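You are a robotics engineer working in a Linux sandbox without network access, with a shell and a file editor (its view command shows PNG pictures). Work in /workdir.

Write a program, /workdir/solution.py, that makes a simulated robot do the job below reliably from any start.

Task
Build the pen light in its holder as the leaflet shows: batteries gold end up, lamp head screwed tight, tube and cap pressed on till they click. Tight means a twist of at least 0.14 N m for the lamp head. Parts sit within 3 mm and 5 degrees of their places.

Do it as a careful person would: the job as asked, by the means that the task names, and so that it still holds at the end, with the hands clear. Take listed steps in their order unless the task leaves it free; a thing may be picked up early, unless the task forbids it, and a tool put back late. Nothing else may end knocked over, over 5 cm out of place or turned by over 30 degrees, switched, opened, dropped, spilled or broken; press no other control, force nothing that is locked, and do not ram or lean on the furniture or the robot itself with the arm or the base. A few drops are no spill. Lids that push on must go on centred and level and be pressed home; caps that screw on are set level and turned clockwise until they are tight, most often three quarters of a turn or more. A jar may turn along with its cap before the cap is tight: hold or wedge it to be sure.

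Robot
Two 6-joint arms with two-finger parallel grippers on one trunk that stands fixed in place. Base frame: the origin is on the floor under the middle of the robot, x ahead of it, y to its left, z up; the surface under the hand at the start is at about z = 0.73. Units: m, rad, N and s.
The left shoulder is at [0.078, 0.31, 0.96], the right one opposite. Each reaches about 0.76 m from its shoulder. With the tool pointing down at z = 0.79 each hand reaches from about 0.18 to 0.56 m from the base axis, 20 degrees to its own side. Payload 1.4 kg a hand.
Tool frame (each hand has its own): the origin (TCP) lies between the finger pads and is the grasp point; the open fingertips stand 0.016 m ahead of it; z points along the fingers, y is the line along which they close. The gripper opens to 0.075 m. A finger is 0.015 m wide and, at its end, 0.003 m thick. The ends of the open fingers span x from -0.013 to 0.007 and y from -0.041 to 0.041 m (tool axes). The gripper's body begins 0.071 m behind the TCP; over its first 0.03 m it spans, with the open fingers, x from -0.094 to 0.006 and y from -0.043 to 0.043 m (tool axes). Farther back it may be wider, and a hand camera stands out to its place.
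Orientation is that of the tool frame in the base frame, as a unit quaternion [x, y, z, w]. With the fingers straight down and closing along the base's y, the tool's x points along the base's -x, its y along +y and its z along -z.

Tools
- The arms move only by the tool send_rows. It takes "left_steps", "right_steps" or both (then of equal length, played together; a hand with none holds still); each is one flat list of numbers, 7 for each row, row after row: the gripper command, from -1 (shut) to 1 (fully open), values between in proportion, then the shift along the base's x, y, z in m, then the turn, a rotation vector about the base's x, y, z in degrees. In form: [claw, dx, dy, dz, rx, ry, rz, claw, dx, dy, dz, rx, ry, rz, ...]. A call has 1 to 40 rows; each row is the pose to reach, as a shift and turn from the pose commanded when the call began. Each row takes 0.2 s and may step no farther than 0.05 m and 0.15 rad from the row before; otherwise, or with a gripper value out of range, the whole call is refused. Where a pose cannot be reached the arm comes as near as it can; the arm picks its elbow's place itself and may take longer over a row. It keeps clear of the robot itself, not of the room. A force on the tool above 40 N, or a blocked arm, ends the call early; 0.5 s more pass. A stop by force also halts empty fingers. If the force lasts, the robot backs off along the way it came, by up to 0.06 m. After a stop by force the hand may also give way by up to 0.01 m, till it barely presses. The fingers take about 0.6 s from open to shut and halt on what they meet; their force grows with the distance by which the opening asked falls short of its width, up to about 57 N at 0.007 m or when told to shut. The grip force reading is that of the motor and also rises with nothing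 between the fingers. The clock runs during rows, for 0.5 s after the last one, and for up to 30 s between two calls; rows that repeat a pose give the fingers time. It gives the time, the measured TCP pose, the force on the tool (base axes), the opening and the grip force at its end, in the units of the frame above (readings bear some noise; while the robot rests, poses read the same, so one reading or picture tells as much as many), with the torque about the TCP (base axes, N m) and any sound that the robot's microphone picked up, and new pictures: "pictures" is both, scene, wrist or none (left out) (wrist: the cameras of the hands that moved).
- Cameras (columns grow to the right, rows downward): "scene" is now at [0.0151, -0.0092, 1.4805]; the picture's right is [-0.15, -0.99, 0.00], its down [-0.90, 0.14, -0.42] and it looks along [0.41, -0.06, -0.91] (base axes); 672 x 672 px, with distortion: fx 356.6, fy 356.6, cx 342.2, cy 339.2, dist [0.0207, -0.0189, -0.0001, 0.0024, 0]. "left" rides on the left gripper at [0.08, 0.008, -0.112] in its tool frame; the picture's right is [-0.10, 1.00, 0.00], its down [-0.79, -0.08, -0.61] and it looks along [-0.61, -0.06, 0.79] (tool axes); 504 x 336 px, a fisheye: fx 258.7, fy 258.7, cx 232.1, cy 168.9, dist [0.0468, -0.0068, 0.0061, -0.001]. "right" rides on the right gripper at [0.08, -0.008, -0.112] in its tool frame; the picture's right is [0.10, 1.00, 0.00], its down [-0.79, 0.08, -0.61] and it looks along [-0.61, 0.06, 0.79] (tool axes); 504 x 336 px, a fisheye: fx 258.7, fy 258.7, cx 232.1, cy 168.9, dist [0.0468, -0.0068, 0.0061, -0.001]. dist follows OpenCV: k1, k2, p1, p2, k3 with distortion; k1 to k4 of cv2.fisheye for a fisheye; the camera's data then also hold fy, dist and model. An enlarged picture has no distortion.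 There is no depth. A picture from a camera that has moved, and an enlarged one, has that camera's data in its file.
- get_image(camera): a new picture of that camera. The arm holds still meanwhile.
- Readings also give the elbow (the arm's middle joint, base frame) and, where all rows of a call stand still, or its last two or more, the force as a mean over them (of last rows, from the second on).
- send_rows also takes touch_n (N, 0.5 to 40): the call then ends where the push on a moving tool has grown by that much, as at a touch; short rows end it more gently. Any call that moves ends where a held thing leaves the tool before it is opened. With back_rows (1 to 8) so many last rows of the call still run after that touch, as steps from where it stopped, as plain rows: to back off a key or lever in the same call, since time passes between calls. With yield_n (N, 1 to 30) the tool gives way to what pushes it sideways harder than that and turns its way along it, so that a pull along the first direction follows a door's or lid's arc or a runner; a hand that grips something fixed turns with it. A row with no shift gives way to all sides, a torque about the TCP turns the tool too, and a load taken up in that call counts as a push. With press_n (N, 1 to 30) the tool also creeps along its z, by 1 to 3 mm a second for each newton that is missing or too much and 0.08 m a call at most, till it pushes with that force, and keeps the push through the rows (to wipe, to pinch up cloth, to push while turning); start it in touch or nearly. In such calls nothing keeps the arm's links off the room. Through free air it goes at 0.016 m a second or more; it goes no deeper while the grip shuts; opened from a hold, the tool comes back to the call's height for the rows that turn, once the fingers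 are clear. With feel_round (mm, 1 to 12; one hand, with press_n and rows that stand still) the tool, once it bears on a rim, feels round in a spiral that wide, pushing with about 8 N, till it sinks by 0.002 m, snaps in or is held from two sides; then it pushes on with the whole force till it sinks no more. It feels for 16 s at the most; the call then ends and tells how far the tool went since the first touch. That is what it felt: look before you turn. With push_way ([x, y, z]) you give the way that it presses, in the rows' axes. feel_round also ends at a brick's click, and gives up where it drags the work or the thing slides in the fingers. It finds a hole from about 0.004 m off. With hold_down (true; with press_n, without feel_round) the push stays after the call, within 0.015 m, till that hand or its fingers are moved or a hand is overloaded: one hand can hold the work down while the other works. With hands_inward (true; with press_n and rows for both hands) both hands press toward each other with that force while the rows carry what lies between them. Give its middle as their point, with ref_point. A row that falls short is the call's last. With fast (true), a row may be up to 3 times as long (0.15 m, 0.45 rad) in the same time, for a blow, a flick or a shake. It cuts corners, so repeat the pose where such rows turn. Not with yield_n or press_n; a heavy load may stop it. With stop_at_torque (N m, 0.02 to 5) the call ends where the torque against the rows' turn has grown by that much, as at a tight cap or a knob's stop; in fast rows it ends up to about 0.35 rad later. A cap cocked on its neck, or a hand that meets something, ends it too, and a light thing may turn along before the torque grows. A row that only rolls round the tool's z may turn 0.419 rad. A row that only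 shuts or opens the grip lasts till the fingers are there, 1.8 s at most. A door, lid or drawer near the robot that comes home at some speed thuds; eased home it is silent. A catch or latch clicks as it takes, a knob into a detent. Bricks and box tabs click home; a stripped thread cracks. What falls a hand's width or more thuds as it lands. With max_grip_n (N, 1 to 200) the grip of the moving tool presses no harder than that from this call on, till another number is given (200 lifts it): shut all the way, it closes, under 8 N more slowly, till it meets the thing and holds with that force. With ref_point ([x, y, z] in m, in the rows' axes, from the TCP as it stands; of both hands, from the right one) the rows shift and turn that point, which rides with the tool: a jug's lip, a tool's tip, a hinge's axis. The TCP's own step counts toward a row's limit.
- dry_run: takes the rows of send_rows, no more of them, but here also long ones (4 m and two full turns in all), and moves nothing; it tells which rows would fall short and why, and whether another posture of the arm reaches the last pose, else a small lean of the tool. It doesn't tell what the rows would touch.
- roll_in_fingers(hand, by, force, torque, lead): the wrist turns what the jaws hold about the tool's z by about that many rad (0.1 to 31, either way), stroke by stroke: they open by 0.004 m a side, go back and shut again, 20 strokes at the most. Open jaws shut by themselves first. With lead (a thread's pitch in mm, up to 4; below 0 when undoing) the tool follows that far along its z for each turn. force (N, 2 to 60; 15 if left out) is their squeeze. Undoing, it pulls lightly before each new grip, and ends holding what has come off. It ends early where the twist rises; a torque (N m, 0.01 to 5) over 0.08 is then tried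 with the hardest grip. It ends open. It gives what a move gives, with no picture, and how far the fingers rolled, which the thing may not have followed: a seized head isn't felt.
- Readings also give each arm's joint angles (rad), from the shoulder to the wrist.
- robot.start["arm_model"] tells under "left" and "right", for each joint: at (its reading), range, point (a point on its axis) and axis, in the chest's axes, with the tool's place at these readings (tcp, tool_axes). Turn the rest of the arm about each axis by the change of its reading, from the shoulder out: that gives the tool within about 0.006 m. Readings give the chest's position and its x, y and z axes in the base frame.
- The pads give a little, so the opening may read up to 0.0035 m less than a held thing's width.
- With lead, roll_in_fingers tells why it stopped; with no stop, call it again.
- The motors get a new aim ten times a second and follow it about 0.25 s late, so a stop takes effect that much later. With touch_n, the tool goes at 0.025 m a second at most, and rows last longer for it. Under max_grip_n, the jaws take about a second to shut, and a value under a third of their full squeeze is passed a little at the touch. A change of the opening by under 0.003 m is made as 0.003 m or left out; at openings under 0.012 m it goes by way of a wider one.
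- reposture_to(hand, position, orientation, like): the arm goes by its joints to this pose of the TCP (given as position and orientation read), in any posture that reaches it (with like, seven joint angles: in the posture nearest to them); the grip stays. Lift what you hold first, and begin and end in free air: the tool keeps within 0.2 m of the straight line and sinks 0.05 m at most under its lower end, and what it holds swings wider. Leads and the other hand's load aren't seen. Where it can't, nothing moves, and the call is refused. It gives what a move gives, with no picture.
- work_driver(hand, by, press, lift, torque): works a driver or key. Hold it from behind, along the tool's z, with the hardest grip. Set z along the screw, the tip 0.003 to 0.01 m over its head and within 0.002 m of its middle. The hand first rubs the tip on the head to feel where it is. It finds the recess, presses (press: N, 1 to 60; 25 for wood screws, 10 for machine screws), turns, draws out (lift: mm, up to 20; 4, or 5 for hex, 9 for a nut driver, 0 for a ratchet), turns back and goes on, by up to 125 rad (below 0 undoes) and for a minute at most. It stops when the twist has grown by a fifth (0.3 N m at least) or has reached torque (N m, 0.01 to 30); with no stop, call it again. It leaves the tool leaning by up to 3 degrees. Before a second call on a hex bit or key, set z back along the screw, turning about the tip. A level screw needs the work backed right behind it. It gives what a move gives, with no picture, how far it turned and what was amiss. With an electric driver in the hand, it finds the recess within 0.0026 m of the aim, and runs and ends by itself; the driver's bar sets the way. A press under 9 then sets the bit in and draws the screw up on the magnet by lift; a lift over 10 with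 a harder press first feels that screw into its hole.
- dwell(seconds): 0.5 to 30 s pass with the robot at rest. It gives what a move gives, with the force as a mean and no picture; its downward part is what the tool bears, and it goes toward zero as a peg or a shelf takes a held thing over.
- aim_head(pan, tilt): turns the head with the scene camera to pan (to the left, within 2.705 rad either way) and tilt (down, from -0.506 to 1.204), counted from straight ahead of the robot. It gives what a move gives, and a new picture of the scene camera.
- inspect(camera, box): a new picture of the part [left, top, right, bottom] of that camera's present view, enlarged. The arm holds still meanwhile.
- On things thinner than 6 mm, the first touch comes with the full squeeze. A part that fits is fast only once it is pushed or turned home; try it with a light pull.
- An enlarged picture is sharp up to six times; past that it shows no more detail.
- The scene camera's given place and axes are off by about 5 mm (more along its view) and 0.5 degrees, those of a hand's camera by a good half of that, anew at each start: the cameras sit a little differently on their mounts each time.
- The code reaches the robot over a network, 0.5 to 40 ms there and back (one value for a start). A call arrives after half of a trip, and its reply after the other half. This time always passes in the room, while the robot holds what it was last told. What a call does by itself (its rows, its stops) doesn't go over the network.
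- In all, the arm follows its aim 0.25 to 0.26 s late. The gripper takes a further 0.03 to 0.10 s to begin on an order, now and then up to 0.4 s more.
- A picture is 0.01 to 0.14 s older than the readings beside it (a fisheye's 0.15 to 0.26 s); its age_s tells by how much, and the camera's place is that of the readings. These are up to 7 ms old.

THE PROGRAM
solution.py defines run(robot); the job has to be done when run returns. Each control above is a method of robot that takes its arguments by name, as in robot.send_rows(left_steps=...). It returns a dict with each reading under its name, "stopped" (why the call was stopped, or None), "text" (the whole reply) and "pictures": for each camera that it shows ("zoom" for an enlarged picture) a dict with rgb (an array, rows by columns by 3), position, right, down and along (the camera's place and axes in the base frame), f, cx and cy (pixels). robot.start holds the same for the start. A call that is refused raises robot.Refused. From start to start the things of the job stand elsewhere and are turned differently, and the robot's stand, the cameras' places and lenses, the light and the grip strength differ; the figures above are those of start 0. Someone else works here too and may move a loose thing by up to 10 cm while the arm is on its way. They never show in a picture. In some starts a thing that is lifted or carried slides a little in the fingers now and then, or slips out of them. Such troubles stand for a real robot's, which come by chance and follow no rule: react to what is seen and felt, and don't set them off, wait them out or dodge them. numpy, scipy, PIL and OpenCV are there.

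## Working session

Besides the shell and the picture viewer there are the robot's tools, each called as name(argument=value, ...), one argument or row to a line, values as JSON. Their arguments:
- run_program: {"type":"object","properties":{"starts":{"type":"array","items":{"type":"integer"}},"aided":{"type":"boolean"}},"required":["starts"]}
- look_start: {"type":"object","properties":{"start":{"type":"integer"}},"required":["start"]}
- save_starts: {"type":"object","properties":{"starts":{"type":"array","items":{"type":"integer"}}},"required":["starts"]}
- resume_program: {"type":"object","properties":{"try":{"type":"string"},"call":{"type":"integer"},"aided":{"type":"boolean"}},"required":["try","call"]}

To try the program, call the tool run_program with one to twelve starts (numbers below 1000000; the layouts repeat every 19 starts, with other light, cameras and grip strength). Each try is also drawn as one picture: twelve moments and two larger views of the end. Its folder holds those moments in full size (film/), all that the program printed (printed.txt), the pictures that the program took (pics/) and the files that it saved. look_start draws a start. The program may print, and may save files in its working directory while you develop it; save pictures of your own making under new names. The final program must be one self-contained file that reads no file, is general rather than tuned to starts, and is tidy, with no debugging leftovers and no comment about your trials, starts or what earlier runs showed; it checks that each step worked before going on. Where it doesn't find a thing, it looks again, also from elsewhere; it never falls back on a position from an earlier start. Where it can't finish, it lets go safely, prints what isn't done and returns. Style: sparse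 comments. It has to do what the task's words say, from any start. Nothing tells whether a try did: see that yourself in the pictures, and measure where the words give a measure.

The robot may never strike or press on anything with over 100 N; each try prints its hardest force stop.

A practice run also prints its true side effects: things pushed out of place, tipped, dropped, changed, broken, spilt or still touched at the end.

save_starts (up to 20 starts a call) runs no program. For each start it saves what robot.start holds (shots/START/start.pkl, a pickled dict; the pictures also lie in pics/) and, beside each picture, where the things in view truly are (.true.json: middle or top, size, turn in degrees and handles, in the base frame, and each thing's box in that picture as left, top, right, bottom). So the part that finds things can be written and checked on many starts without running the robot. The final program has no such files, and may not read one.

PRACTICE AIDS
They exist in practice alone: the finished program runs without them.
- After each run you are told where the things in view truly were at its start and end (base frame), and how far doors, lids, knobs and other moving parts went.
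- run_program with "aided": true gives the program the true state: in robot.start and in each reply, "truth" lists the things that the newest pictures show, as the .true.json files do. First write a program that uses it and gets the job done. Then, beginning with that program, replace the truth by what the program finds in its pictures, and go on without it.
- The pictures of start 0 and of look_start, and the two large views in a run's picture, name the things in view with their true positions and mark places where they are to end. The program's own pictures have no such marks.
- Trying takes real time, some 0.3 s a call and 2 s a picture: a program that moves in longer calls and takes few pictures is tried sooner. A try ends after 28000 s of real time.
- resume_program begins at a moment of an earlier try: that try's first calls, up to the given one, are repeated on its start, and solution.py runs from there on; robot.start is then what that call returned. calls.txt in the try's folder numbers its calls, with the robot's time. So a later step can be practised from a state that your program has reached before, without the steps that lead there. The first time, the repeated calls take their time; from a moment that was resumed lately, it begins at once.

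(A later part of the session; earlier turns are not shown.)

```bash
cd /workdir && cat src/d_vision.py src/f_scene.py
```

```text
# ---------------------------------------------------------------- fitting shapes to pictures

def spread(shift_mm, turn_deg):
    """The covariance of a pose from its standard deviations."""
    return np.diag(np.r_[np.ones(3) * shift_mm / 1000, np.radians(np.ones(3) * turn_deg)] ** 2 + 1e-12)


class View:
    """An enlarged, undistorted picture and the camera frame that it was taken from."""

    def __init__(self, picture, camera, gain):
        self.camera, self.f = camera, picture["f"]
        self.centre = np.array([picture["cx"], picture["cy"]])
        self.rgb = cv2.GaussianBlur((picture["rgb"] * gain).astype(np.float32), (0, 0), 0.9)
        self.size = len(self.rgb)
        self.responses = {}
        self.slopes = None

    def project(self, points):
        local = apply(inv(self.camera.world), points)
        return self.centre + self.f * local[..., :2] / np.maximum(local[..., 2:], 1e-3)

    def on_level(self, pixels, z):
        T = self.camera.world
        flat = (np.asarray(pixels, float) - self.centre) / self.f
        ray = flat @ T[:3, :2].T + T[:3, 2]
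        return T[:3, 3] + ray * (z - T[2, 3]) / ray[..., 2:]

    def draw(self, bodies):
        """Marks 1 where the bodies should show their tint, and 2 on the rest of them."""
        pieces = [(apply(body.world, piece), tinted) for body in bodies
                  for piece, tinted in zip(body.shape.pieces, body.shape.tinted)]
        marks, eye = np.zeros((self.size, self.size), np.uint8), self.camera.world[:3, 3]
        for points, tinted in sorted(pieces, key=lambda piece: -norm(piece[0].mean(0) - eye)):
            pixels = np.round(16 * np.clip(self.project(points), -1e3, 2e3)).astype(np.int32)
            cv2.fillConvexPoly(marks, cv2.convexHull(pixels), 1 if tinted else 2, shift=4)
        return marks

    def sample(self, image, pixels):
        return cv2.remap(image, pixels.astype(np.float32), None, cv2.INTER_LINEAR,
                         borderMode=cv2.BORDER_REPLICATE)

    def response(self, cue, sector):
        """At half size: how well each place shows an edge with this cue and inward direction."""
        if self.slopes is None:
            small = self.rgb[::2, ::2]
            level = cv2.blur(small.mean(2), (7, 7))[..., None] + 30
            self.slopes = [cv2.Sobel(small, -1, 1 - i, i) / 8 / level for i in (0, 1)]
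        if (cue, sector) not in self.responses:
            cos, sin = float(np.cos(sector * np.pi / 12)), float(np.sin(sector * np.pi / 12))
            gx, gy = self.slopes
            across, along = gx * cos + gy * sin, gy * cos - gx * sin
            strength = across @ CUES[cue] - 1.5 * np.abs(along @ CUES[cue])
            strength = np.maximum(strength + LENIENCY[cue] * (norm(across) - 1.5 * norm(along)) - 0.005, 0)
            strength = cv2.dilate(strength / (strength + 0.02), np.ones((2, 2)))
            self.responses[cue, sector] = cv2.blur(strength, (2, 2), anchor=(0, 0))
        return self.responses[cue, sector]


class Outline:
    """The edges of a body that one view should show."""

    def __init__(self, view, body, others, border=3):
        self.view, self.body = view, body
        eye, T = view.camera.world[:3, 3], body.world
        local, tangent, inward, cue = body.shape.outline(apply(inv(T), eye))
        points = apply(T, local)
        pixels = view.project(points)
        keep = ((pixels > border) & (pixels < view.size - 1 - border)).all(1)
        keep &= ~body.shape.hides(apply(inv(T), eye), local, -0.0005)
        self.facing = keep.sum()
        for other in others:
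            if other is not body and keep.any():
                back = inv(other.world)
                keep[keep] = ~other.shape.hides(apply(back, eye), apply(back, points[keep]), 0.0008)
        self.local, self.pixels, self.cue = local[keep], pixels[keep], cue[keep]
        ahead, inside = (view.project(apply(T, self.local + 1e-4 * way[keep])) - self.pixels
                         for way in (tangent, inward))
        self.normal = unit(ahead)[:, ::-1] * [1, -1]
        self.normal *= np.sign((self.normal * inside).sum(1))[:, None]

    def __len__(self):
        return len(self.cue)

    def offsets(self, reach):
        """For each point, how many pixels inward its edge is seen, and how clearly (0 to 1)."""
        steps = np.arange(-int(2 * reach) - 3, int(2 * reach) + 4)
        line = self.pixels[:, None] + steps[:, None] * self.normal[:, None]
        beside = (self.normal[:, ::-1] * [1.5, -1.5])[:, None]
        colour = sum(self.view.sample(self.view.rgb, line + k * beside) for k in (-1, 0, 1)) / 3
        slope = (colour[:, 2:] - colour[:, :-2]) / 2 / (colour.mean((1, 2), keepdims=True) + 30)
        edge = (slope * CUES[self.cue, None]).sum(2) + LENIENCY[self.cue, None] * norm(slope)
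        before, here, after = edge[:, :-2], edge[:, 1:-1], edge[:, 2:]
        place = steps[2:-2] + 0.5 * (after - before) / np.maximum(2 * here - before - after, 1e-6)
        clear = np.maximum(here - 0.006, 0) * ((here > before) & (here >= after))
        clear = clear / (clear + 0.015)
        best = np.arange(len(self)), (clear * np.exp(-0.5 * (place / reach) ** 2)).argmax(1)
        return np.clip(place[best], -50, 50), clear[best]

    def support(self, within=1.5):
        """The share of the outline that the picture confirms."""
        if len(self) < 8:
            return 0.0
        offset, clear = self.offsets(within)
        return float(((np.abs(offset) < within) & (clear > 0.15)).mean())

    def rows(self, directions, free):
        """How each point moves along its direction in the picture as the free bodies move."""
        camera = self.view.camera
        points = apply(self.body.world, self.local)
        local = apply(inv(camera.world), points)
        pull = np.c_[directions, -(directions * local[:, :2]).sum(1) / local[:, 2]] * self.view.f / local[:, 2:]
        pull = pull @ camera.world[:3, :3].T
        blocks = []
        for body in free:
            sign = (body in self.body.lineage()) - (body in camera.lineage())
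            axes = body.parent.world[:3, :3] if body.parent else np.eye(3)
            blocks += [sign * pull @ axes, sign * np.cross(points - body.world[:3, 3], pull) @ axes]
        return np.hstack(blocks)

    def flow(self, free):
        return np.stack([self.rows(np.tile(axis, (len(self), 1)), free) for axis in np.eye(2)], 1)


class Fit:
    """Moves the free bodies, within their covariances, till outlines lie on the edges in the views."""

    def __init__(self, free, covariance, occluders):
        self.free, self.occluders = free, occluders
        self.start = [body.T for body in free]
        self.prior = self.information = np.linalg.inv(covariance)
        self.pins = []

    def away(self):
        return np.concatenate([gap(T, body.T) for T, body in zip(self.start, self.free)])

    def undo(self):
        for T, body in zip(self.start, self.free):
            body.T = T

    def step(self, rows, errors, weights):
        rows, errors, weights = np.concatenate(rows), np.concatenate(errors), np.concatenate(weights)
        self.information = self.prior + rows.T @ (rows * weights[:, None])
        self.shift(np.linalg.solve(self.information, rows.T @ (weights * errors) - self.prior @ self.away()))

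    def shift(self, change):
        for body, part in zip(self.free, change.reshape(-1, 6)):
            body.nudge(part)

    def search(self, view, bodies):
        """Tries the warps and shifts of the outlines that the uncertainty allows, and pins them at the best."""
        lines = [line for line in (Outline(view, body, self.occluders) for body in bodies) if len(line)]
        if sum(map(len, lines)) < 12:
            return
        pixels, normal, cue = (np.concatenate([getattr(line, key) for line in lines])
                               for key in ("pixels", "normal", "cue"))
        flow = np.concatenate([line.flow(self.free) for line in lines])
        flow = flow @ np.linalg.cholesky(np.linalg.inv(self.information))
        drift = flow.mean(0)
        _, sizes, modes = np.linalg.svd(np.einsum("na,nak->nk", normal, flow - drift), full_matrices=False)
        sizes, modes = sizes[:4] / np.sqrt(len(cue)) + 1e-9, modes[:4]
        for pitch in 2.5 * 1.2 ** np.arange(20):
            ticks = [np.arange(-int(2.8 * size / pitch), int(2.8 * size / pitch) + 1) * pitch / size for size in sizes]
            if np.prod([len(t) for t in ticks]) < 700:
                break
        grid = np.stack(np.meshgrid(*ticks), -1).reshape(-1, len(ticks))
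        used = modes[[len(t) > 1 for t in ticks]]
        scatter = drift @ drift.T - drift @ used.T @ used @ drift.T + 9 * np.eye(2)
        half = np.minimum(1.8 * np.sqrt(np.diag(scatter)), 110).astype(int)
        shifts = 2.0 * np.stack(np.meshgrid(*(np.arange(-h, h + 1) for h in half)), -1)
        unlikely = 0.004 * ((shifts @ np.linalg.inv(scatter)) * shifts).sum(-1)
        pick = np.linspace(0, len(cue) - 1, min(len(cue), 150)).astype(int)
        sectors = np.round(np.arctan2(normal[pick, 1], normal[pick, 0]) * 12 / np.pi).astype(int) % 24
        maps = [view.response(c, s) for c, s in zip(cue[pick], sectors)]
        (high, wide), size, best = unlikely.shape, len(maps[0]), (-np.inf,)
        for amounts in grid[norm(grid) < 3.3]:
            warp = flow @ (amounts @ modes)
            corners = np.round((pixels + warp)[pick] / 2).astype(int) - half
            total = np.zeros(unlikely.shape, np.float32)
            for (x, y), response in zip(corners.tolist(), maps):
                x0, y0, x1, y1 = max(x, 0), max(y, 0), min(x + wide, size), min(y + high, size)
                if x1 > x0 and y1 > y0:
                    total[y0 - y:y1 - y, x0 - x:x1 - x] += response[y0:y1, x0:x1]
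            total = total / len(pick) - unlikely - 0.004 * amounts @ amounts
            if total.max() > best[0]:
                best = total.max(), pixels + warp + shifts.reshape(-1, 2)[total.argmax()]
        self.pins += zip(lines, np.split(best[1], np.cumsum([len(line) for line in lines])))
        for _ in range(3):
            rows = [line.flow(self.free).reshape(2 * len(line), -1) for line, _ in self.pins]
            errors = [(goal - line.view.project(apply(line.body.world, line.local))).ravel()
                      for line, goal in self.pins]
            self.step(rows, errors, [np.full(len(e), 0.003) for e in errors])

    def refine(self, views, bodies):
        for reach in (6, 5, 4, 3, 2.5, 2, 1.5, 1.5):
            rows, errors, weights = [], [], []
            for line in (Outline(view, body, self.occluders) for view in views for body in bodies):
                if len(line):
                    offset, clear = line.offsets(reach)
                    rows.append(line.rows(line.normal, self.free))
                    errors.append(offset)
                    weights.append(0.5 * clear / (1 + (offset / reach) ** 2) ** 2 / reach)
            if rows:
                self.step(rows, errors, weights)


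class Belief:
    """The joint covariance of all that is estimated, six numbers for each member."""

    def __init__(self):
        self.members, self.cov = [], np.zeros((0, 0))

    def index(self, *members):
        return np.concatenate([6 * self.members.index(member) + np.arange(6) for member in members])

    def block(self, *members):
        at = self.index(*members)
        return self.cov[np.ix_(at, at)]

    def loosen(self, member, cov):
        at = self.index(member)
        self.cov[np.ix_(at, at)] += cov

    def reset(self, member, cov):
        if member not in self.members:
            self.members.append(member)
            self.cov = np.pad(self.cov, (0, 6))
        self.carry(member, [member], np.zeros((6, 6)), cov)

    def drop(self, member):
        others = [other for other in self.members if other is not member]
        self.cov, self.members = self.block(*others), others

    def carry(self, member, sources, weights, noise):
        """The member's error becomes a weighted sum of the sources' errors, plus noise."""
        to, of = self.index(member), self.index(*sources)
        self.cov[to] = weights @ self.cov[of]
        self.cov[:, to] = self.cov[:, of] @ weights.T
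        self.loosen(member, noise)

    def fit(self, bodies, occluders):
        involved = [link for body in bodies for link in body.lineage()]
        free = [member for member in self.members if member in involved]
        return Fit(free, self.block(*free), occluders)

    def absorb(self, fit):
        gain = self.cov[:, self.index(*fit.free)] @ fit.prior
        for member, step in zip(self.members, (gain @ fit.away()).reshape(-1, 6)):
            if member not in fit.free:
                member.nudge(step)
        self.cov = self.cov - gain @ (self.block(*fit.free) - np.linalg.inv(fit.information)) @ gain.T
        self.cov = (self.cov + self.cov.T) / 2


# ---------------------------------------------------------------- finding things

BENCH = np.array([[0.24, -0.6], [0.9, 0.6]])
BENCH_MIDDLE = np.array([0.5, 0, TABLE])
CELL = 0.006
ON_TABLE = spread([4, 4, 0.1], [0.2, 0.2, 6])
IN_HAND = spread([2, 0.3, 2], [0.7, 2.5, 0.7])
IN_HOLDER = spread([0.7, 0.7, 0.1], [0.5, 0.5, 1])


def within_reach(point):
    near = min(norm((point - shoulder)[:2]) for shoulder in SHOULDER.values()) < 0.76
    return near and (point[:2] > BENCH[0] - 0.04).all() and (point[:2] < BENCH[1]).all()


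def grown(mask, pixels):
    return cv2.dilate(np.uint8(mask > 0), np.ones((2 * pixels + 1, 2 * pixels + 1))) > 0


class Survey:
    """A picture of the bench, split by how its colours differ from the table's."""

    def __init__(self, view, table=None):
        spots = view.project(np.mgrid[0.25:0.7:20j, -0.4:0.4:30j, TABLE:1].reshape(3, 1, -1).T)
        self.view, self.table = view, np.median(view.sample(view.rgb, spots), 0) if table is None else table
        logs = np.log((view.rgb + 6) / (self.table + 6))
        red, blue, light = logs[..., 0] - logs[..., 1], logs[..., 2] - logs[..., 1], logs.mean(2)
        masks = {"pink": (red > 0.25) & (blue > 0.12),
                 "dark": ((light < -0.9) | (light < -0.5) & (blue > 0.03)) & (np.abs(red) < 0.25),
                 "glass": (blue > 0.15) & (blue < 0.5) & (red < -0.04) & (red > -0.25) & (light > -0.6),
                 "green": (red < -0.1) & (blue < 0),
                 "gold": blue - red < -0.3,
                 "wood": (red + 0.1 * light > 0.05) & (blue < -0.05),
                 "other": (blue > 0.14) | (red < -0.12) | (light < -1)}
        self.masks = {name: ~grown(~grown(mask, 1), 1) for name, mask in masks.items()}
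        patches = ndimage.label(self.masks["wood"] | grown(self.masks["green"], 2))[0]
        self.masks["block"] = np.isin(patches, patches[self.masks["green"]])

    def stamp(self, body, family):
        """Weights that favour the colour on a body and its absence round it, and their corner."""
        marks = self.view.draw([body] + family)
        around = grown(marks, 3)
        left, top, wide, high = cv2.boundingRect(np.uint8(around))
        inside, around = (mask[top:top + high, left:left + wide] for mask in (marks == 1, around))
        rim = around & ~inside
        return inside / max(inside.sum(), 1) - rim / max(rim.sum(), 1), left, top

    def patches(self, colour, known):
        return np.where(grown(self.view.draw(known), 1), 0.4, self.masks[colour]).astype(np.float32)

    def likeness(self, body, family, patches):
        stamp, left, top = self.stamp(body, family)
        return (stamp * patches[top:top + stamp.shape[0], left:left + stamp.shape[1]]).sum()

    def share(self, colour, points):
        """How many of the points show the colour, from 0 to 1."""
        return self.view.sample(np.uint8(self.masks[colour]), self.view.project(points[None])).mean()

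    def candidates(self, body, family, patches):
        """Poses on the table whose silhouettes match the patches, best first."""
        view, found = self.view, []
        _, _, stats, middles = cv2.connectedComponentsWithStats(np.uint8(patches == 1))
        for (x, y, wide, high, area), middle in zip(stats[1:], middles[1:]):
            if area < 10 or not within_reach(view.on_level([middle[0], y + high], TABLE)):
                continue
            for T in body.kind.resting_poses(10):
                body.T = pose(TABLE * UP) @ T
                level = body.middle[2]
                body.nudge(view.on_level(middle, level) - body.middle)
                stamp, left, top = self.stamp(body, family)
                if not 0 < 0.15 * (stamp > 0).sum() < area:
                    break
                anchor = np.clip(np.round(middle).astype(int) - [left, top], 0, np.array(stamp.shape[::-1]) - 1)
                margin = max(stamp.shape)
                x0, y0, x1, y1 = (max(edge - out, 0) for out in (margin, margin // 4) for edge in (x, y))
                match = cv2.filter2D(patches[y0:y + high + margin, x0:x + wide + margin], -1, stamp,
                                     anchor=anchor.tolist())
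                window = match[y1 - y0:y - y0 + high + margin // 4, x1 - x0:x - x0 + wide + margin // 4]
                _, score, _, best = cv2.minMaxLoc(window)
                body.nudge(view.on_level(np.add(best, [x1, y1]), level) - body.middle)
                if score > 0.3 and within_reach(body.middle):
                    found.append((score, body.T))
        return [T for _, T in sorted(found, key=lambda pair: -pair[0])]

    def obstacles(self, known, hands):
        """For cells over the bench, the distance to whatever else may be standing on it."""
        view = self.view
        unknown = ~(grown(view.draw(known), 3) | grown(view.draw(hands), 25))
        low, tall = (ndimage.binary_opening(mask & unknown, iterations=2)
                     for mask in (self.masks["wood"] | self.masks["other"], self.masks["other"]))
        low = ndimage.binary_closing(low, iterations=6)
        cells = np.moveaxis(np.mgrid[BENCH[0, 0]:BENCH[1, 0]:CELL, BENCH[0, 1]:BENCH[1, 1]:CELL, 0:1], 0, -1)[:, :, 0]
        layers = []
        for height in np.arange(0, 0.3, CELL):
            mask = low if height < 0.065 else tall
            layers.append(view.sample(mask.astype(np.uint8), view.project(cells + (TABLE + height) * UP)) > 0)
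        filled = np.logical_and.accumulate(np.stack(layers, -1), -1)
        return ndimage.distance_transform_edt(~filled) * CELL - CELL / 2


class Scene:
    """What is known of the bench, kept up to date by pictures."""

    def __init__(self, robot):
        self.belief, self.arms = Belief(), []
        self.arms += [Arm(robot, side, self.belief, self.arms) for side in SIDES]
        self.camera = Camera(robot, "scene", robot.aim_head(pan=0, tilt=0.95)["pictures"]["scene"])
        self.belief.reset(self.camera, spread(3.5, 0.35))
        self.things = []
        self.distances = None

    @property
    def hands(self):
        return [body for arm in self.arms for body in [arm.hand] + arm.fingers]

    def add(self, body, cov):
        self.things.append(body)
        self.belief.reset(body, cov)
        return body

    def forget(self, body):
        for thing in self.family(body):
            self.things.remove(thing)
            self.belief.drop(thing)

    def family(self, body):
        return [thing for thing in self.things if body in thing.lineage()]

    def loose(self, kind):
        """A thing of that kind that isn't built in, or None."""
        return next((thing for thing in self.things if thing.kind is kind and thing.loose), None)

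    def tally(self, views, bodies):
        """How many points of the bodies' outlines the views confirm, and of how many."""
        lines = [Outline(view, body, self.things + self.hands) for view in views for body in bodies]
        return sum(line.support() * len(line) for line in lines), max(sum(map(len, lines)), 20)

    def match(self, views, *groups):
        bodies = sum(groups, [])
        fit = self.belief.fit(bodies + [view.camera for view in views], self.things + self.hands)
        for view in views:
            for group in groups:
                fit.search(view, group)
        fit.refine(views, bodies)
        return fit

    def confirm(self, views, *groups, need=0.55):
        """Learns from the views if they show each group of bodies about where it is expected."""
        belief = self.belief
        links = [link for body in sum(groups, [view.camera for view in views]) for link in body.lineage()]
        shaky = [(arm.hand, spread(0.3, 0.07)) for arm in self.arms if arm.hand in links]
        shaky += [(arm.held, IN_HAND / 50) for arm in self.arms if arm.held in links]
        settled, best = belief.cov, None
        for doubt in (1, 200):
            belief.cov = settled.copy()
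            for body, cov in shaky:
                belief.loosen(body, doubt * cov)
            fit = self.match(views, *groups)
            support = min(np.divide(*self.tally(views, group)) for group in groups)
            if support >= need:
                best, need = (fit, fit.away(), belief.cov), support + 0.06
            fit.undo()
            if support > 0.85 or not shaky:
                break
        belief.cov = settled
        if best:
            fit, change, belief.cov = best
            fit.shift(change)
            belief.absorb(fit)
        return best is not None

    def close_up(self, camera, bodies, margin=0.025):
        points = np.concatenate([apply(body.world, body.shape.corners) for body in bodies])
        middle = (points.min(0) + points.max(0)) / 2
        return camera.view(middle, norm(points - middle).max() + margin)

    def see(self, camera, *groups, need=0.55):
        return self.confirm([self.close_up(camera, sum(groups, []))], *groups, need=need)

    def find(self, survey, kind):
        """Looks closer at the likeliest places of a thing, and adds it where it fits best."""
        known = self.things + self.hands
        body = self.add(Part(kind, pose()), ON_TABLE)
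        family = [self.add(Part(GRIP, NECK, body), IN_HOLDER)] if kind is HOLDER else []
        candidates = survey.candidates(body, family, survey.patches(kind.colour, known))
        for _ in range(7):
            if not candidates:
                break
            middles = np.array([Body(body.shape, T).middle for T in candidates])
            spots = survey.view.on_level(survey.view.project(middles), TABLE)
            near, tilts = norm(spots - spots[0]) < 0.04, np.round([T[2, 2] for T in candidates], 1)
            close = Survey(survey.view.camera.view(middles[0], 0.16), survey.table)
            patches, tried = close.patches(kind.colour, known), []
            for k in np.concatenate([np.flatnonzero(near & (tilts == tilt))[:8] for tilt in set(tilts)]):
                body.T = candidates[k]
                fit = self.match([close.view], [body] + family)
                seen, count = self.tally([close.view], [body] + family)
                tried.append((k, 2 * seen - count, count, close.likeness(body, family, patches), body.T[2, 2]))
                fit.undo()
            ks, edges, counts, likeness, upright = np.transpose(tried)
            best = np.argmax(edges / counts.max() + 2 * likeness + 0.15 * upright)
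            body.T = candidates[int(ks[best])]
            note("try", kind.name, body.middle, *[f"{u:.0f}:{e / c:.2f}/{l:.2f}" for u in set(upright.round()) for _, e, c, l, _ in [max((t for t in tried if round(t[4]) == u), key=lambda t: t[1] / counts.max() + 2 * t[3])]])  #DBG
            if likeness[best] > 0.4 and self.confirm([close.view], [body] + family):
                for slot in SLOTS * (kind is BLOCK):
                    if close.share("green", apply(body.T @ slot, ring(0.002, 0.014))) > 0.3:
                        self.add(Part(BATTERY, slot, body), spread([0.4, 0.4, 0.1], 1.5))
                note("found", kind.name, body.middle, round(np.degrees(np.arccos(np.clip(body.T[2, 2], -1, 1)))), len(self.family(body)))  #DBG
                return
            candidates = [T for T, done in zip(candidates, near) if not done]
        self.forget(body)

    def search(self, survey):
        """Looks for whatever isn't accounted for."""
        for kind in (LINER, HOLDER, BLOCK, HEAD, TUBE, CAP, BATTERY):
            if sum(thing.kind is kind for thing in self.things) < (len(CHAMBERS) if kind is BATTERY else 1):
                self.find(survey, kind)

    def take_stock(self):
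        """Looks over the bench, and finds anew what is no longer where it was."""
        survey = Survey(self.camera.view(BENCH_MIDDLE, 0.56))
        for thing in [thing for thing in self.things if not thing.parent and thing.kind is not HOLDER]:
            family = self.family(thing)
            others = [other for other in self.things + self.hands if other not in family]
            if survey.likeness(thing, family[1:], survey.patches(thing.kind.colour, others)) < 0.3:
                self.forget(thing)
        self.search(survey)
        self.distances = survey.obstacles(self.things, self.hands)

    def seated(self, kind, base, T):
        """Adds the part of that kind if it is seen on the base, near the pose T."""
        stack = base.lineage()
        self.belief.loosen(stack[-2], IN_HOLDER)
        if kind is BATTERY:
            view = self.close_up(self.camera, stack)
            part = self.add(Part(kind, T, base), spread(0.5, 1))
            self.confirm([view], stack)
            note("gold", [round(Survey(view, TABLE_COLOUR).share("gold", apply(base.world @ raised(c, -.04), ring(0.0035, kind.height))), 2) for c in CHAMBERS])  #DBG
            there = Survey(view, TABLE_COLOUR).share("gold", apply(part.world, ring(0.0035, kind.height))) > 0.4
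        else:
            part = self.add(Part(kind, T, base), spread([1, 1, 4], [2, 2, 0]))
            cameras = [arm.camera for arm in self.arms] + [self.camera]
            there = sum(self.see(camera, stack, [part], need=0.5) for camera in cameras) >= 2
        note("seated", there, part.T[:3, 3], part.T[:2, 2] / 1000 * 57.3)  #DBG
        if not there:
            self.forget(part)
        return part if there else None
```

```bash
cd /workdir && cat src/e_arm.py src/g_plan.py
```

```text
# ---------------------------------------------------------------- cameras and arms

TABLE_COLOUR = np.array([161.0, 148.0, 110.0])
STIFFNESS = np.array([80.0, 80, 80, 10, 10, 10])  # N m per rad
FRICTION = np.array([0.008, 0.029, 0.022, 0.021, 0.016, 0.016])  # rad that a joint trails its command
SAG = np.array([0, -0.005, -0.005, 0, 0, 0])
BACKLASH = np.array([0.003, 0.001, 0.001, 0.002, 0.002, 0.002])
SHOULDER_DOWN = np.eye(6)[1]
SLACK = spread(1.5, 0.25)  # of the hand's true pose, beyond what the arm's calibration explains
OPEN = 0.075


class Setback(Exception):
    """A step went wrong and may be tried again."""


class Resistance(Setback):
    """A turn ended at its torque limit."""


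class Camera(Body):
    def __init__(self, robot, name, picture, hand=None):
        u, _, v = np.linalg.svd(np.stack([picture[axis] for axis in ("right", "down", "along")], 1))
        super().__init__(None, pose(picture["position"], u @ v))
        self.attach(hand)
        self.robot, self.name, self.lens = robot, name, picture
        rgb = np.asarray(picture["rgb"])
        self.size = np.array(rgb.shape[1::-1])
        spots = self.pixels(np.mgrid[0.22:0.75:30j, -0.6:0.6:60j, TABLE:1].reshape(3, -1).T).astype(int)
        spots = spots[((spots >= 0) & (spots < self.size)).all(1)]
        colours = rgb[spots[:, 1], spots[:, 0]] + 1.0
        gain = TABLE_COLOUR / np.median(colours[colours.sum(1) > 0.7 * np.median(colours.sum(1))], 0)
        self.gain = gain / gain.mean()

    def pixels(self, points):
        """Roughly where points lie in the whole picture."""
        local = apply(inv(self.world), points)
        angle = np.minimum(np.arctan2(norm(local[..., :2]), local[..., 2]), 1.5)[..., None]
        radius = angle if self.lens.get("model") == "fisheye" else np.tan(angle)
        return [self.lens["cx"], self.lens["cy"]] + self.lens["f"] * radius * unit(local[..., :2])

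    def view(self, point, radius):
        half = self.lens["f"] * radius / norm(point - self.world[:3, 3])
        half = np.clip(half, self.size[0] / 12, self.size.min() / 2 - 1)
        middle = np.clip(self.pixels(point), half + 0.5, self.size - half - 0.5)
        reply = self.robot.inspect(camera=self.name, box=np.r_[middle - half, middle + half].tolist())
        return View(reply["pictures"]["zoom"], self, self.gain)


class Arm:
    """q holds the joints as read and aim as commanded; hand is where the tool is believed to truly be."""

    def __init__(self, robot, side, belief, arms):
        self.robot, self.side, self.belief, self.arms = robot, side, belief, arms
        self.q = self.aim = self.joints_in(robot.start)
        self.offset, self.sag, self.friction = np.zeros(6), SAG, FRICTION
        self.rocking = np.full(6, 1.8)
        self.opening, self.width, self.held, self.snapped = OPEN, OPEN, None, False
        self.hand = Body(palm_shape(), tool_pose(side, self.q))
        self.fingers = [Body(finger_shape(sign), pose(), self.hand) for sign in (1, -1)]
        self.camera = Camera(robot, side, robot.start["pictures"][side], self.hand)
        self.foot = Body(None, pose())
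        belief.reset(self, np.diag(np.radians([0.7, 0.6, 0.8, 4, 1.5, 2.5]) ** 2))
        belief.reset(self.foot, spread([15, 12, 7], 0))
        belief.reset(self.camera, spread(2.5, 0.25))
        belief.reset(self.hand, SLACK)
        belief.carry(self.hand, [self.foot, self], np.c_[np.eye(6), jacobian(side, self.q)], SLACK)
        self.read(robot.start)

    @property
    def other(self):
        return next(arm for arm in self.arms if arm is not self)

    def nudge(self, step):
        self.offset = self.offset + step

    def joints_in(self, reply):
        angles, mirror = reply[self.side + "_joint angles"], 1 if self.side == "right" else -1
        return np.array([mirror * angles[0], angles[1], angles[3], angles[4],
                         mirror * (np.pi / 2 - angles[5]), mirror * angles[6]])

    def pose_at(self, q):
        return self.foot.T @ tool_pose(self.side, q + self.offset)

    def readings_for(self, poses):
        return joints_for(self.side, inv(self.foot.T) @ poses) - self.offset

    def joints(self, T):
        """The readings at which the hand truly has the pose T, going by where it truly is now."""
        q = self.readings_for(moved(T, gap(self.hand.T, self.pose_at(self.q))))
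        if not ((q > Q_LOW + 0.02) & (q < Q_HIGH - 0.02)).all():
            raise Setback("a pose is out of reach")
        return q

    def rates(self, point):
        """How a point that rides with the hand moves with each joint."""
        _, points, axes = chain(self.side, self.q + self.offset)
        return np.cross(axes, point - points).T

    def read(self, reply, driven=False):
        old, new = self.q, self.joints_in(reply)
        new = np.where(driven | (np.abs(new - old) > 0.0035), new, old)  # an idle joint only rattles
        keep = np.exp(-np.abs(new - old).sum())
        self.hand.T = moved(self.pose_at(new), keep * gap(self.pose_at(old), self.hand.T))
        before, after = (jacobian(self.side, q + self.offset) for q in (old, new))
        weights = np.c_[keep * np.eye(6), (1 - keep) * np.eye(6), after - keep * before]
        noise = (1 - keep ** 2) * SLACK + after * (driven * BACKLASH) ** 2 @ after.T
        self.belief.carry(self.hand, [self.hand, self.foot, self], weights, noise)
        self.q, self.reply, self.width = new, reply, reply[self.side + "_width"]
        for finger, sign in zip(self.fingers, (1, -1)):
            finger.T = pose([0, sign * self.width / 2, 0])

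    def play(self, path, **options):
        """Commands one row for each set of joint angles."""
        path = np.clip(path, Q_LOW + 0.005, Q_HIGH - 0.005)
        for at in range(0, len(path), 40):
            start, rows = tool_pose(self.side, self.aim), []
            for q in path[at:at + 40]:
                step = gap(start, tool_pose(self.side, q))
                rows += [2 * self.opening / OPEN - 1, *step[:3], *np.degrees(step[3:])]
            try:
                reply = self.robot.send_rows(**{self.side + "_steps": [float(x) for x in rows]}, **options)
            except self.robot.Refused as refusal:
                raise Setback(f"a move was refused: {refusal}") from refusal
            self.read(reply, np.abs(path - self.q - self.sag).max(0) > 0.8 * self.friction)
            self.snapped |= "snap" in reply["text"] or "click" in reply["text"]
            stop = reply["stopped"] or "out of reach" * ("out of reach" in reply["text"])
            self.aim = q
            if reply["stopped"]:
                self.rebase(reply)
            if self.held and ("left the tool" in stop or self.width < 0.003):
                name, self.held = self.held.kind.name, None
                raise Setback(f"the {name} slipped out of the fingers")
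            if stop:
                raise (Resistance if "torque" in stop else Setback)(f"the {self.side} arm: {stop}")

    def rebase(self, reply):
        """A stop makes both arms hold where they are. Sets this one's command to a known pose."""
        for arm in self.arms:
            arm.aim = arm.joints_in(reply)
        T = tool_pose(self.side, self.aim)
        with suppress(self.robot.Refused):
            self.read(self.robot.reposture_to(
                hand=self.side, position=T[:3, 3].tolist(), like=list(reply[self.side + "_joint angles"]),
                orientation=Rotation.from_matrix(T[:3, :3]).as_quat().tolist()))
            note("rebased", mrad(self.q - self.aim))  #DBG

    def move(self, *stops, pace=1.0, rest=2, **options):
        """Commands straight joint paths through the stops, eased at both ends of each."""
        path = [self.aim]
        for stop in stops:
            start = path[-1]
            speeds = np.array([jacobian(self.side, q) @ (stop - start) for q in np.linspace(start, stop, 4)])
            count = int(max(norm(speeds[:, :3]).max() / 0.03, norm(speeds[:, 3:]).max() / 0.09) / pace) + 1
            share = np.arange(1, count + 1)[:, None] / count
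            path += list(start + (stop - start) * share ** 2 * (3 - 2 * share))
        self.play(path[1:] + path[-1:] * rest, **options)

    def follow(self, *goals, force=0, **options):
        """Takes the joints through the goals, commanding each ahead by what its friction takes."""
        path = np.array([self.q, *goals])
        ways = np.clip(np.diff(path, axis=0) / 0.001, -1, 1)
        leads = self.sag + self.friction * ways + [self.lean(q, PAD, force) for q in goals]
        self.move(self.q + leads[0], *(path[1:] + leads), **options)
        return ways[-1]

    def catch_up(self, goal):
        """Commands those joints further that friction has left short of the goal."""
        for _ in range(2):
            short = goal - self.q
            short *= (np.abs(short) > 0.008) & (short * (self.aim - self.q - self.sag) > 0)
            if short.any():
                self.move(self.aim + np.clip(short, -0.025, 0.025), pace=0.5)

    def sweep(self, *goals):
        """Follows a path through free air, and learns the friction from where the lighter joints stop."""
        way = self.follow(*goals).astype(int) * [1, 0, 1, 1, 1, 1]
        short = np.clip(goals[-1] - self.q, -0.01, 0.01)
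        self.sag = self.sag + 0.15 * short * way ** 2
        self.friction = np.clip(self.friction + 0.15 * short * way, 0.6 * FRICTION, 1.6 * FRICTION)
        self.catch_up(goals[-1])

    def slide(self, T):
        """Moves the hand slowly and straight toward a true pose. Gives the joints aimed at."""
        step = gap(self.hand.T, T)
        count = int(max(norm(step[:3]) / 0.008, np.abs(self.joints(T) - self.q).max() / 0.025)) + 1
        goals = [self.joints(moved(self.hand.T, step * (k + 1) / count)) for k in range(count)]
        self.follow(*goals, pace=0.5)
        return goals[-1]

    def glide(self, T):
        self.catch_up(self.slide(T))

    def over(self, goal, height):
        """The pose from which lowering the shoulder by that height leads to the goal."""
        twist = jacobian(self.side, self.joints(goal) + self.offset)[:, 1]
        return moved(goal, twist * height / twist[2])

    def trim(self, goal, tip, within):
        """Aims a point of the tool from just over its goal, so that lowering the shoulder takes it there.

        True if there was nothing to correct."""
        for count in range(4):
            here = apply(self.hand.T, tip)
            way, rates = apply(goal, tip) - here, self.rates(here)
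            level = (np.eye(3) - np.outer(rates[:, 1] / rates[2, 1], UP))[:2]
            miss, effects = level @ way, level @ rates[:, 3:5]
            askew = norm(gap(self.hand.T, self.over(goal, -way[2]))[3:5])
            note("  miss", miss, "above", -way[2], "lean", round(np.degrees(askew), 1) + .1)  #DBG
            if norm(miss) < within and askew < 0.04 and 0.001 < -way[2] < 0.016:
                return count == 0
            change = np.linalg.solve(effects, miss)
            if askew + norm(change) < 0.04 and 0.003 < rates[2, 3:5] @ change - way[2] < 0.015:
                needed = norm((effects * change).T) > 0.45 * within
                self.settle(self.q + [0, 0, 0, *change, 0], np.array([3, 4])[needed])
            else:
                if not 0.004 < (self.q - self.joints(goal))[1] * rates[2, 1] < 0.014:
                    self.glide(self.over(goal, 0.009))
                self.settle(self.joints(goal), [0, 2, 3, 4, 5])
        return False

    def turn(self, centre, degrees, step, **options):
        """Turns the hand about an upright axis."""
        angles = np.linspace(0, degrees, int(abs(degrees) / step) + 2)[1:]
        self.follow(*(self.joints(pose(centre) @ spin(angle) @ pose(-centre) @ self.hand.T) for angle in angles),
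                    **options)

    def settle(self, goal, joints):
        """Rocks the commands of some joints ever less about their goal, so that friction leaves them there."""
        chosen = np.isin(np.arange(6), joints)
        middle = np.where(chosen, goal, self.q) + self.sag
        swings = np.linspace(self.rocking, 0.8, 14) * chosen * self.friction * [1, 1, -1, 1, -1, 1]
        wanted = goal - self.q
        self.play([(self.aim + middle) / 2, middle, *(middle + swing * (-1) ** k for k, swing in enumerate(swings)),
                   middle, middle])
        short = chosen * (goal - self.q)
        stuck = chosen & (np.abs(short - wanted) < 0.25 * np.abs(wanted))
        self.rocking = np.clip(self.rocking + 0.25 * stuck - 0.03 * chosen, 1.8, 2.6)
        self.sag = self.sag + 0.5 * np.clip(short, -0.02, 0.02)

    def lower(self, depth, force=4):
        """Lowers the tool by the shoulder alone, or till it meets about that force.

        If the shoulder has just gone down, the lead that it needed then is the measure of its friction."""
        begin = apply(self.hand.T, PAD)
        rate = -self.rates(begin)[2, 1]
        lead = friction = (self.aim - self.q - self.sag)[1]
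        if lead < 0.6 * FRICTION[1]:
            lead, friction = 0.8 * FRICTION[1], 1.25 * FRICTION[1]
        aim = self.q + self.sag + lead * SHOULDER_DOWN
        for _ in range(8):
            left = apply(self.hand.T, PAD)[2] - begin[2] + depth
            if left < 0.001 or (aim - self.q - self.sag)[1] > friction + force * rate / STIFFNESS[1]:
                break
            before, aim = aim, aim + max(left / rate, 0.003) * SHOULDER_DOWN
            self.move(*np.linspace(before, aim, 4))

    def lean(self, q, point, force):
        """How far the commands must lie beyond the joints to bear straight down at a point of the tool."""
        T, points, axes = chain(self.side, q + self.offset)
        return -force * np.cross(axes, apply(T, point) - points)[:, 2] / STIFFNESS

    def push(self, point, way, forces):
        """Lowers a point of the tool that far and bears down on it with each force in turn. True at a click."""
        start = self.q + self.sag
        start[1] += self.friction[1] - way / self.rates(point)[2, 1]
        lean = 1.12 * self.lean(self.q, apply(inv(self.hand.T), point), 1)  # the links give a little too
        for force in forces:
            ramp = np.arange(0, force + 1, 2)
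            self.play(start + np.outer([*ramp, force, *ramp[::-1]], lean))
            note("pressed", force, apply(self.hand.T, PAD) - point)  #DBG
            if self.snapped:
                return True
        return False

    def relax(self):
        self.move(self.q + self.sag, pace=0.5)

    def set_jaws(self, opening, squeeze=200):
        self.opening = min(opening, OPEN)
        self.play([self.aim] * 3, max_grip_n=squeeze)


# ---------------------------------------------------------------- planning grasps and ways

SPIN_STEP = 6
SPINS = np.array([spin(angle) for angle in range(0, 360, SPIN_STEP)])
PALM_POINTS, FINGER_POINTS = palm_shape().cloud(0.022), finger_shape(1).cloud(0.02)
HOVER = 0.035

# start and goal are the part's poses, grasp is the tool's pose in the part's frame.
Plan = namedtuple("Plan", "cost arm grasp start goal", defaults=(np.inf, None, None, None, None))


def hand_points(opening):
    finger = FINGER_POINTS + [0, opening / 2, 0]
    return np.r_[PALM_POINTS, finger, finger * [1, -1, 1]]


def wide_enough(kind):
    return 2 * kind.radius + 0.02


def apply_each(poses, points):
    return points @ poses[:, :3, :3].transpose(0, 2, 1) + poses[:, None, :3, 3]


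def blindness(arm, sights):
    """A cost for lines of sight, given as points in the tool frame, that the hand is in the way of."""
    return 100 * np.clip(0.025 - arm.hand.shape.distance(sights).min(1), 0, 0.035)


def ways_round(part, T):
    """Poses that differ from T only by the part's symmetry."""
    ends = [pose(), part.kind.end_for_end] if part.reversible else [pose()]
    return np.concatenate([T @ end @ SPINS for end in ends])


@lru_cache
def grasps(kind):
    """Tool poses in the part's frame, each with its cost."""
    options = [(pose(height * UP - R @ pad, R), cost)
               for height, pad, cost in kind.holds for R in tool_axes(0, np.arange(-180, 180, 4))]
    return [(grasp, cost) for grasp, cost in options if kind.shape.distance(apply(grasp, PALM_POINTS)).min() > 0.01]


class Planner:
    def __init__(self, scene):
        self.scene = scene

    def room(self, points, ignored):
        """How far the points lie from whatever is on the table, or from just under its top."""
        scene = self.scene
        cells = np.moveaxis((points - np.r_[BENCH[0], TABLE]) / CELL, -1, 0)
        free = ndimage.map_coordinates(scene.distances, cells, order=1, mode="nearest")
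        free = np.minimum(free, points[..., 2] - TABLE + 0.003)
        for body in scene.things + scene.hands:
            if not any(link in ignored for link in body.lineage()):
                near = norm(points - body.middle) < body.radius + 0.04
                free[near] = np.minimum(free[near], body.shape.distance(apply(inv(body.world), points[near])))
        return free

    def strain(self, arm, poses, seat=None):
        """A cost that grows as the joints near their limits, at the poses or hovering over them."""
        motions = seat.approach(arm) if seat else [pose(HOVER * UP)]
        q = arm.readings_for(np.array([poses] + [motion @ poses for motion in motions]))
        margin = np.nan_to_num(np.minimum(q - Q_LOW, Q_HIGH - q)).min(0) - [0, 0, 0.15, 0, 0.1, 0]
        cost = 25 * (np.maximum(0.4 - margin, 0) ** 2).sum(-1) + 0.3 * q[0, ..., 4] ** 2
        return np.where(margin.min(-1) > 0.08, cost, np.inf)

    def costs(self, arm, poses, part, seat=None):
        """The strain of each tool pose, and a cost for coming close to anything but the part."""
        cost = self.strain(arm, poses, seat)
        fine = np.isfinite(cost)
        if fine.any():
            local = hand_points(wide_enough(part.kind))
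            room = self.room(apply_each(poses[fine], local), [arm.hand, part])
            spare = (room / (0.001 + 0.07 * norm(local - PAD_END))).min(1)
            cost[fine] += np.where(spare > 0.5, 3 * np.maximum(2 - spare, 0) ** 2, np.inf)
        return cost

    def carry(self, part, start, goals, seat=None, sweep=0, care=1.0):
        """The best way to bring a part to one of the goals, and to turn it clockwise there by sweep degrees.

        care tells how much a firm hold counts, and views of the part's lower end."""
        starts, options = ways_round(part, start), []
        for arm in self.scene.arms:
            holds, costs = map(np.array, zip(*grasps(part.kind)))
            seen = np.linalg.inv(holds @ arm.camera.T)
            aside = np.clip(-np.arctan2(seen[:, 1, 3], seen[:, 2, 3]) - 0.5, 0, 0.4)
            end_on = (unit(seen[:, :3, 3]) * seen[:, :3, 2]).sum(1) ** 16
            costs = care * (costs + 15 * aside + 5 * end_on)
            least = (costs + self.strain(arm, starts @ holds[:, None]).min(1)
                     + self.strain(arm, goals @ holds[:, None], seat).min(1))
            options += zip(least, costs, [arm] * len(holds), holds)
        best = Plan()
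        for least, cost, arm, grasp in sorted(options, key=lambda option: option[0]):
            if least >= best.cost:
                break
            poses, sight = goals @ grasp, np.linspace(goals[0, :3, 3], arm.other.camera.world[:3, 3], 20)
            taking, leaving = self.costs(arm, starts @ grasp, part), self.costs(arm, poses, part, seat)
            leaving += care * blindness(arm, (sight - poses[:, None, :3, 3]) @ poses[:, :3, :3])
            leaving = np.max([np.roll(leaving, k) for k in range(round(sweep / SPIN_STEP) + 1)], 0)
            cost += taking.min() + leaving.min()
            if cost < best.cost:
                best = Plan(cost, arm, grasp, starts[taking.argmin()], goals[leaving.argmin()])
        return best

    def in_place(self, part):
        """The best way to take hold of a part where it is."""
        plan = self.carry(part, part.world, part.world @ SPINS)
        if not plan.arm:
            raise Setback(f"there is no room to take hold of the {part.kind.name}")
        return plan._replace(start=plan.goal)

    def vantage(self, arm, point, sink):
        """Joints at which the hand's camera has a close, level view of the pen, while the other hand may sink."""
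        other, R = arm.other, tool_axes(0, 52)
        stands = [pose([-away, 0, TABLE + 0.205 - point[2]] - R @ arm.camera.T[:3, 3], R) for away in (0.27, 0.32, 0.38)]
        poses = np.concatenate([pose(point) @ SPINS @ stand for stand in stands])
        eyes, points = (poses @ arm.camera.T)[:, :3, 3], apply_each(poses, hand_points(OPEN))
        room = self.room(np.concatenate([points, points + sink * UP], 1), [arm.hand]).min(1)
        costs = (self.strain(arm, poses) + 100 * np.maximum(0.06 - room, 0) + 10 * norm(eyes - point)
                 + blindness(other, apply(inv(other.hand.T), np.linspace(point, eyes, 20, axis=1)))
                 + (unit(eyes - point) @ unit(other.camera.world[:3, 3] - point)) ** 2)
        note("vantage", arm.side, float(costs.min()) + .1, float(room[costs.argmin()]), costs.argmin() * 6)  #DBG
        return arm.joints(poses[costs.argmin()]) if costs.min() < 8 else arm.q

    def berths(self, part):
        """Poses in which the part can be left on a free spot of the table, each with a cost."""
        grid = np.mgrid[0.32:0.58:0.04, -0.4:0.41:0.04, TABLE:1].reshape(3, -1).T
        rings = np.array([ring(radius, 0.012, count=24) for radius in np.arange(0, 0.11, 0.015)])
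        free = self.room(grid[:, None, None] + rings, [part] + self.scene.hands).min(2) > 0.014
        sizes, spots = 0.015 * np.logical_and.accumulate(free, 1).sum(1), []
        for k in np.argsort(0.05 * norm(np.abs(grid) - [0.42, 0.2, TABLE]) - sizes):
            if sizes[k] > part.radius + 0.01 and all(norm(grid[k] - spot) > 0.11 for spot in spots):
                spots.append(grid[k])
        slim = part.kind.height / part.kind.radius
        return [(pose(spot) @ T, 0.25 * T[2, 2] ** 2 * slim + 3 * (1 - T[2, 2]) / slim)
                for spot in spots[:6] for T in part.kind.resting_poses(30, part.reversible)]

    def detour(self, part, goals, seat):
        """The best way to lay the part where it can be taken better. The cost includes the way on from there."""
        onward = [(cost + min(self.carry(part, T, goals[::2], seat).cost, 40), T) for T, cost in self.berths(part)]
        best = Plan()
        for cost, T in sorted(onward, key=lambda option: option[0]):
            if cost < best.cost:
                plan = self.carry(part, part.world, ways_round(part, T), care=0.3)
                if cost + plan.cost < best.cost:
                    best = plan._replace(cost=cost + plan.cost)
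        return best

    def berth_for_held(self, arm):
        part, best = arm.held, (np.inf, None)
        for T, cost in self.berths(part):
            goals = ways_round(part, T)
            costs = cost + self.costs(arm, raised(goals, 0.004) @ inv(part.T), part)
            if costs.min() < best[0]:
                best = costs.min(), goals[costs.argmin()]
        if best[1] is None:
            raise Setback(f"there is no room to put the {part.kind.name} down")
        return best[1]

    def route(self, arm, goal):
        """Joint stops that lead to the goal, with the arm lifted at the shoulder as far as is needed."""
        local = hand_points(arm.width)
        if arm.held:
            local = np.r_[local, apply(arm.held.T, arm.held.shape.cloud(0.015))]

        def clearance(q):
            return self.room(apply(arm.pose_at(q), local), [arm.hand]).min()

        ends = [(arm.pose_at(q)[:3, 3], clearance(q)) for q in (arm.q, goal)]

        def shortfall(a, b, count):
            poses = np.array([arm.pose_at(q) for q in np.linspace(a, b, count)])
            wanted = np.min([clear - 0.004 + 0.15 * norm(poses[:, :3, 3] - end) for end, clear in ends], 0)
            return max((np.minimum(wanted, 0.035) - self.room(apply_each(poses, local), [arm.hand]).min(1)).max(), 0)

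        lifts = np.outer([0, 0.08, 0.18, 0.3, 0.45, 0.65], -SHOULDER_DOWN)
        outs, ins = ([(q + lift, shortfall(q, q + lift, 8), -lift[1]) for lift in lifts] for q in (arm.q, goal))
        routes = [(max(bad_out, bad_in, shortfall(a, b, 24)) + 0.003 * (up + down), a, b)
                  for a, bad_out, up in outs for b, bad_in, down in ins]
        return [*min(routes, key=lambda route: route[0])[1:], goal]
```

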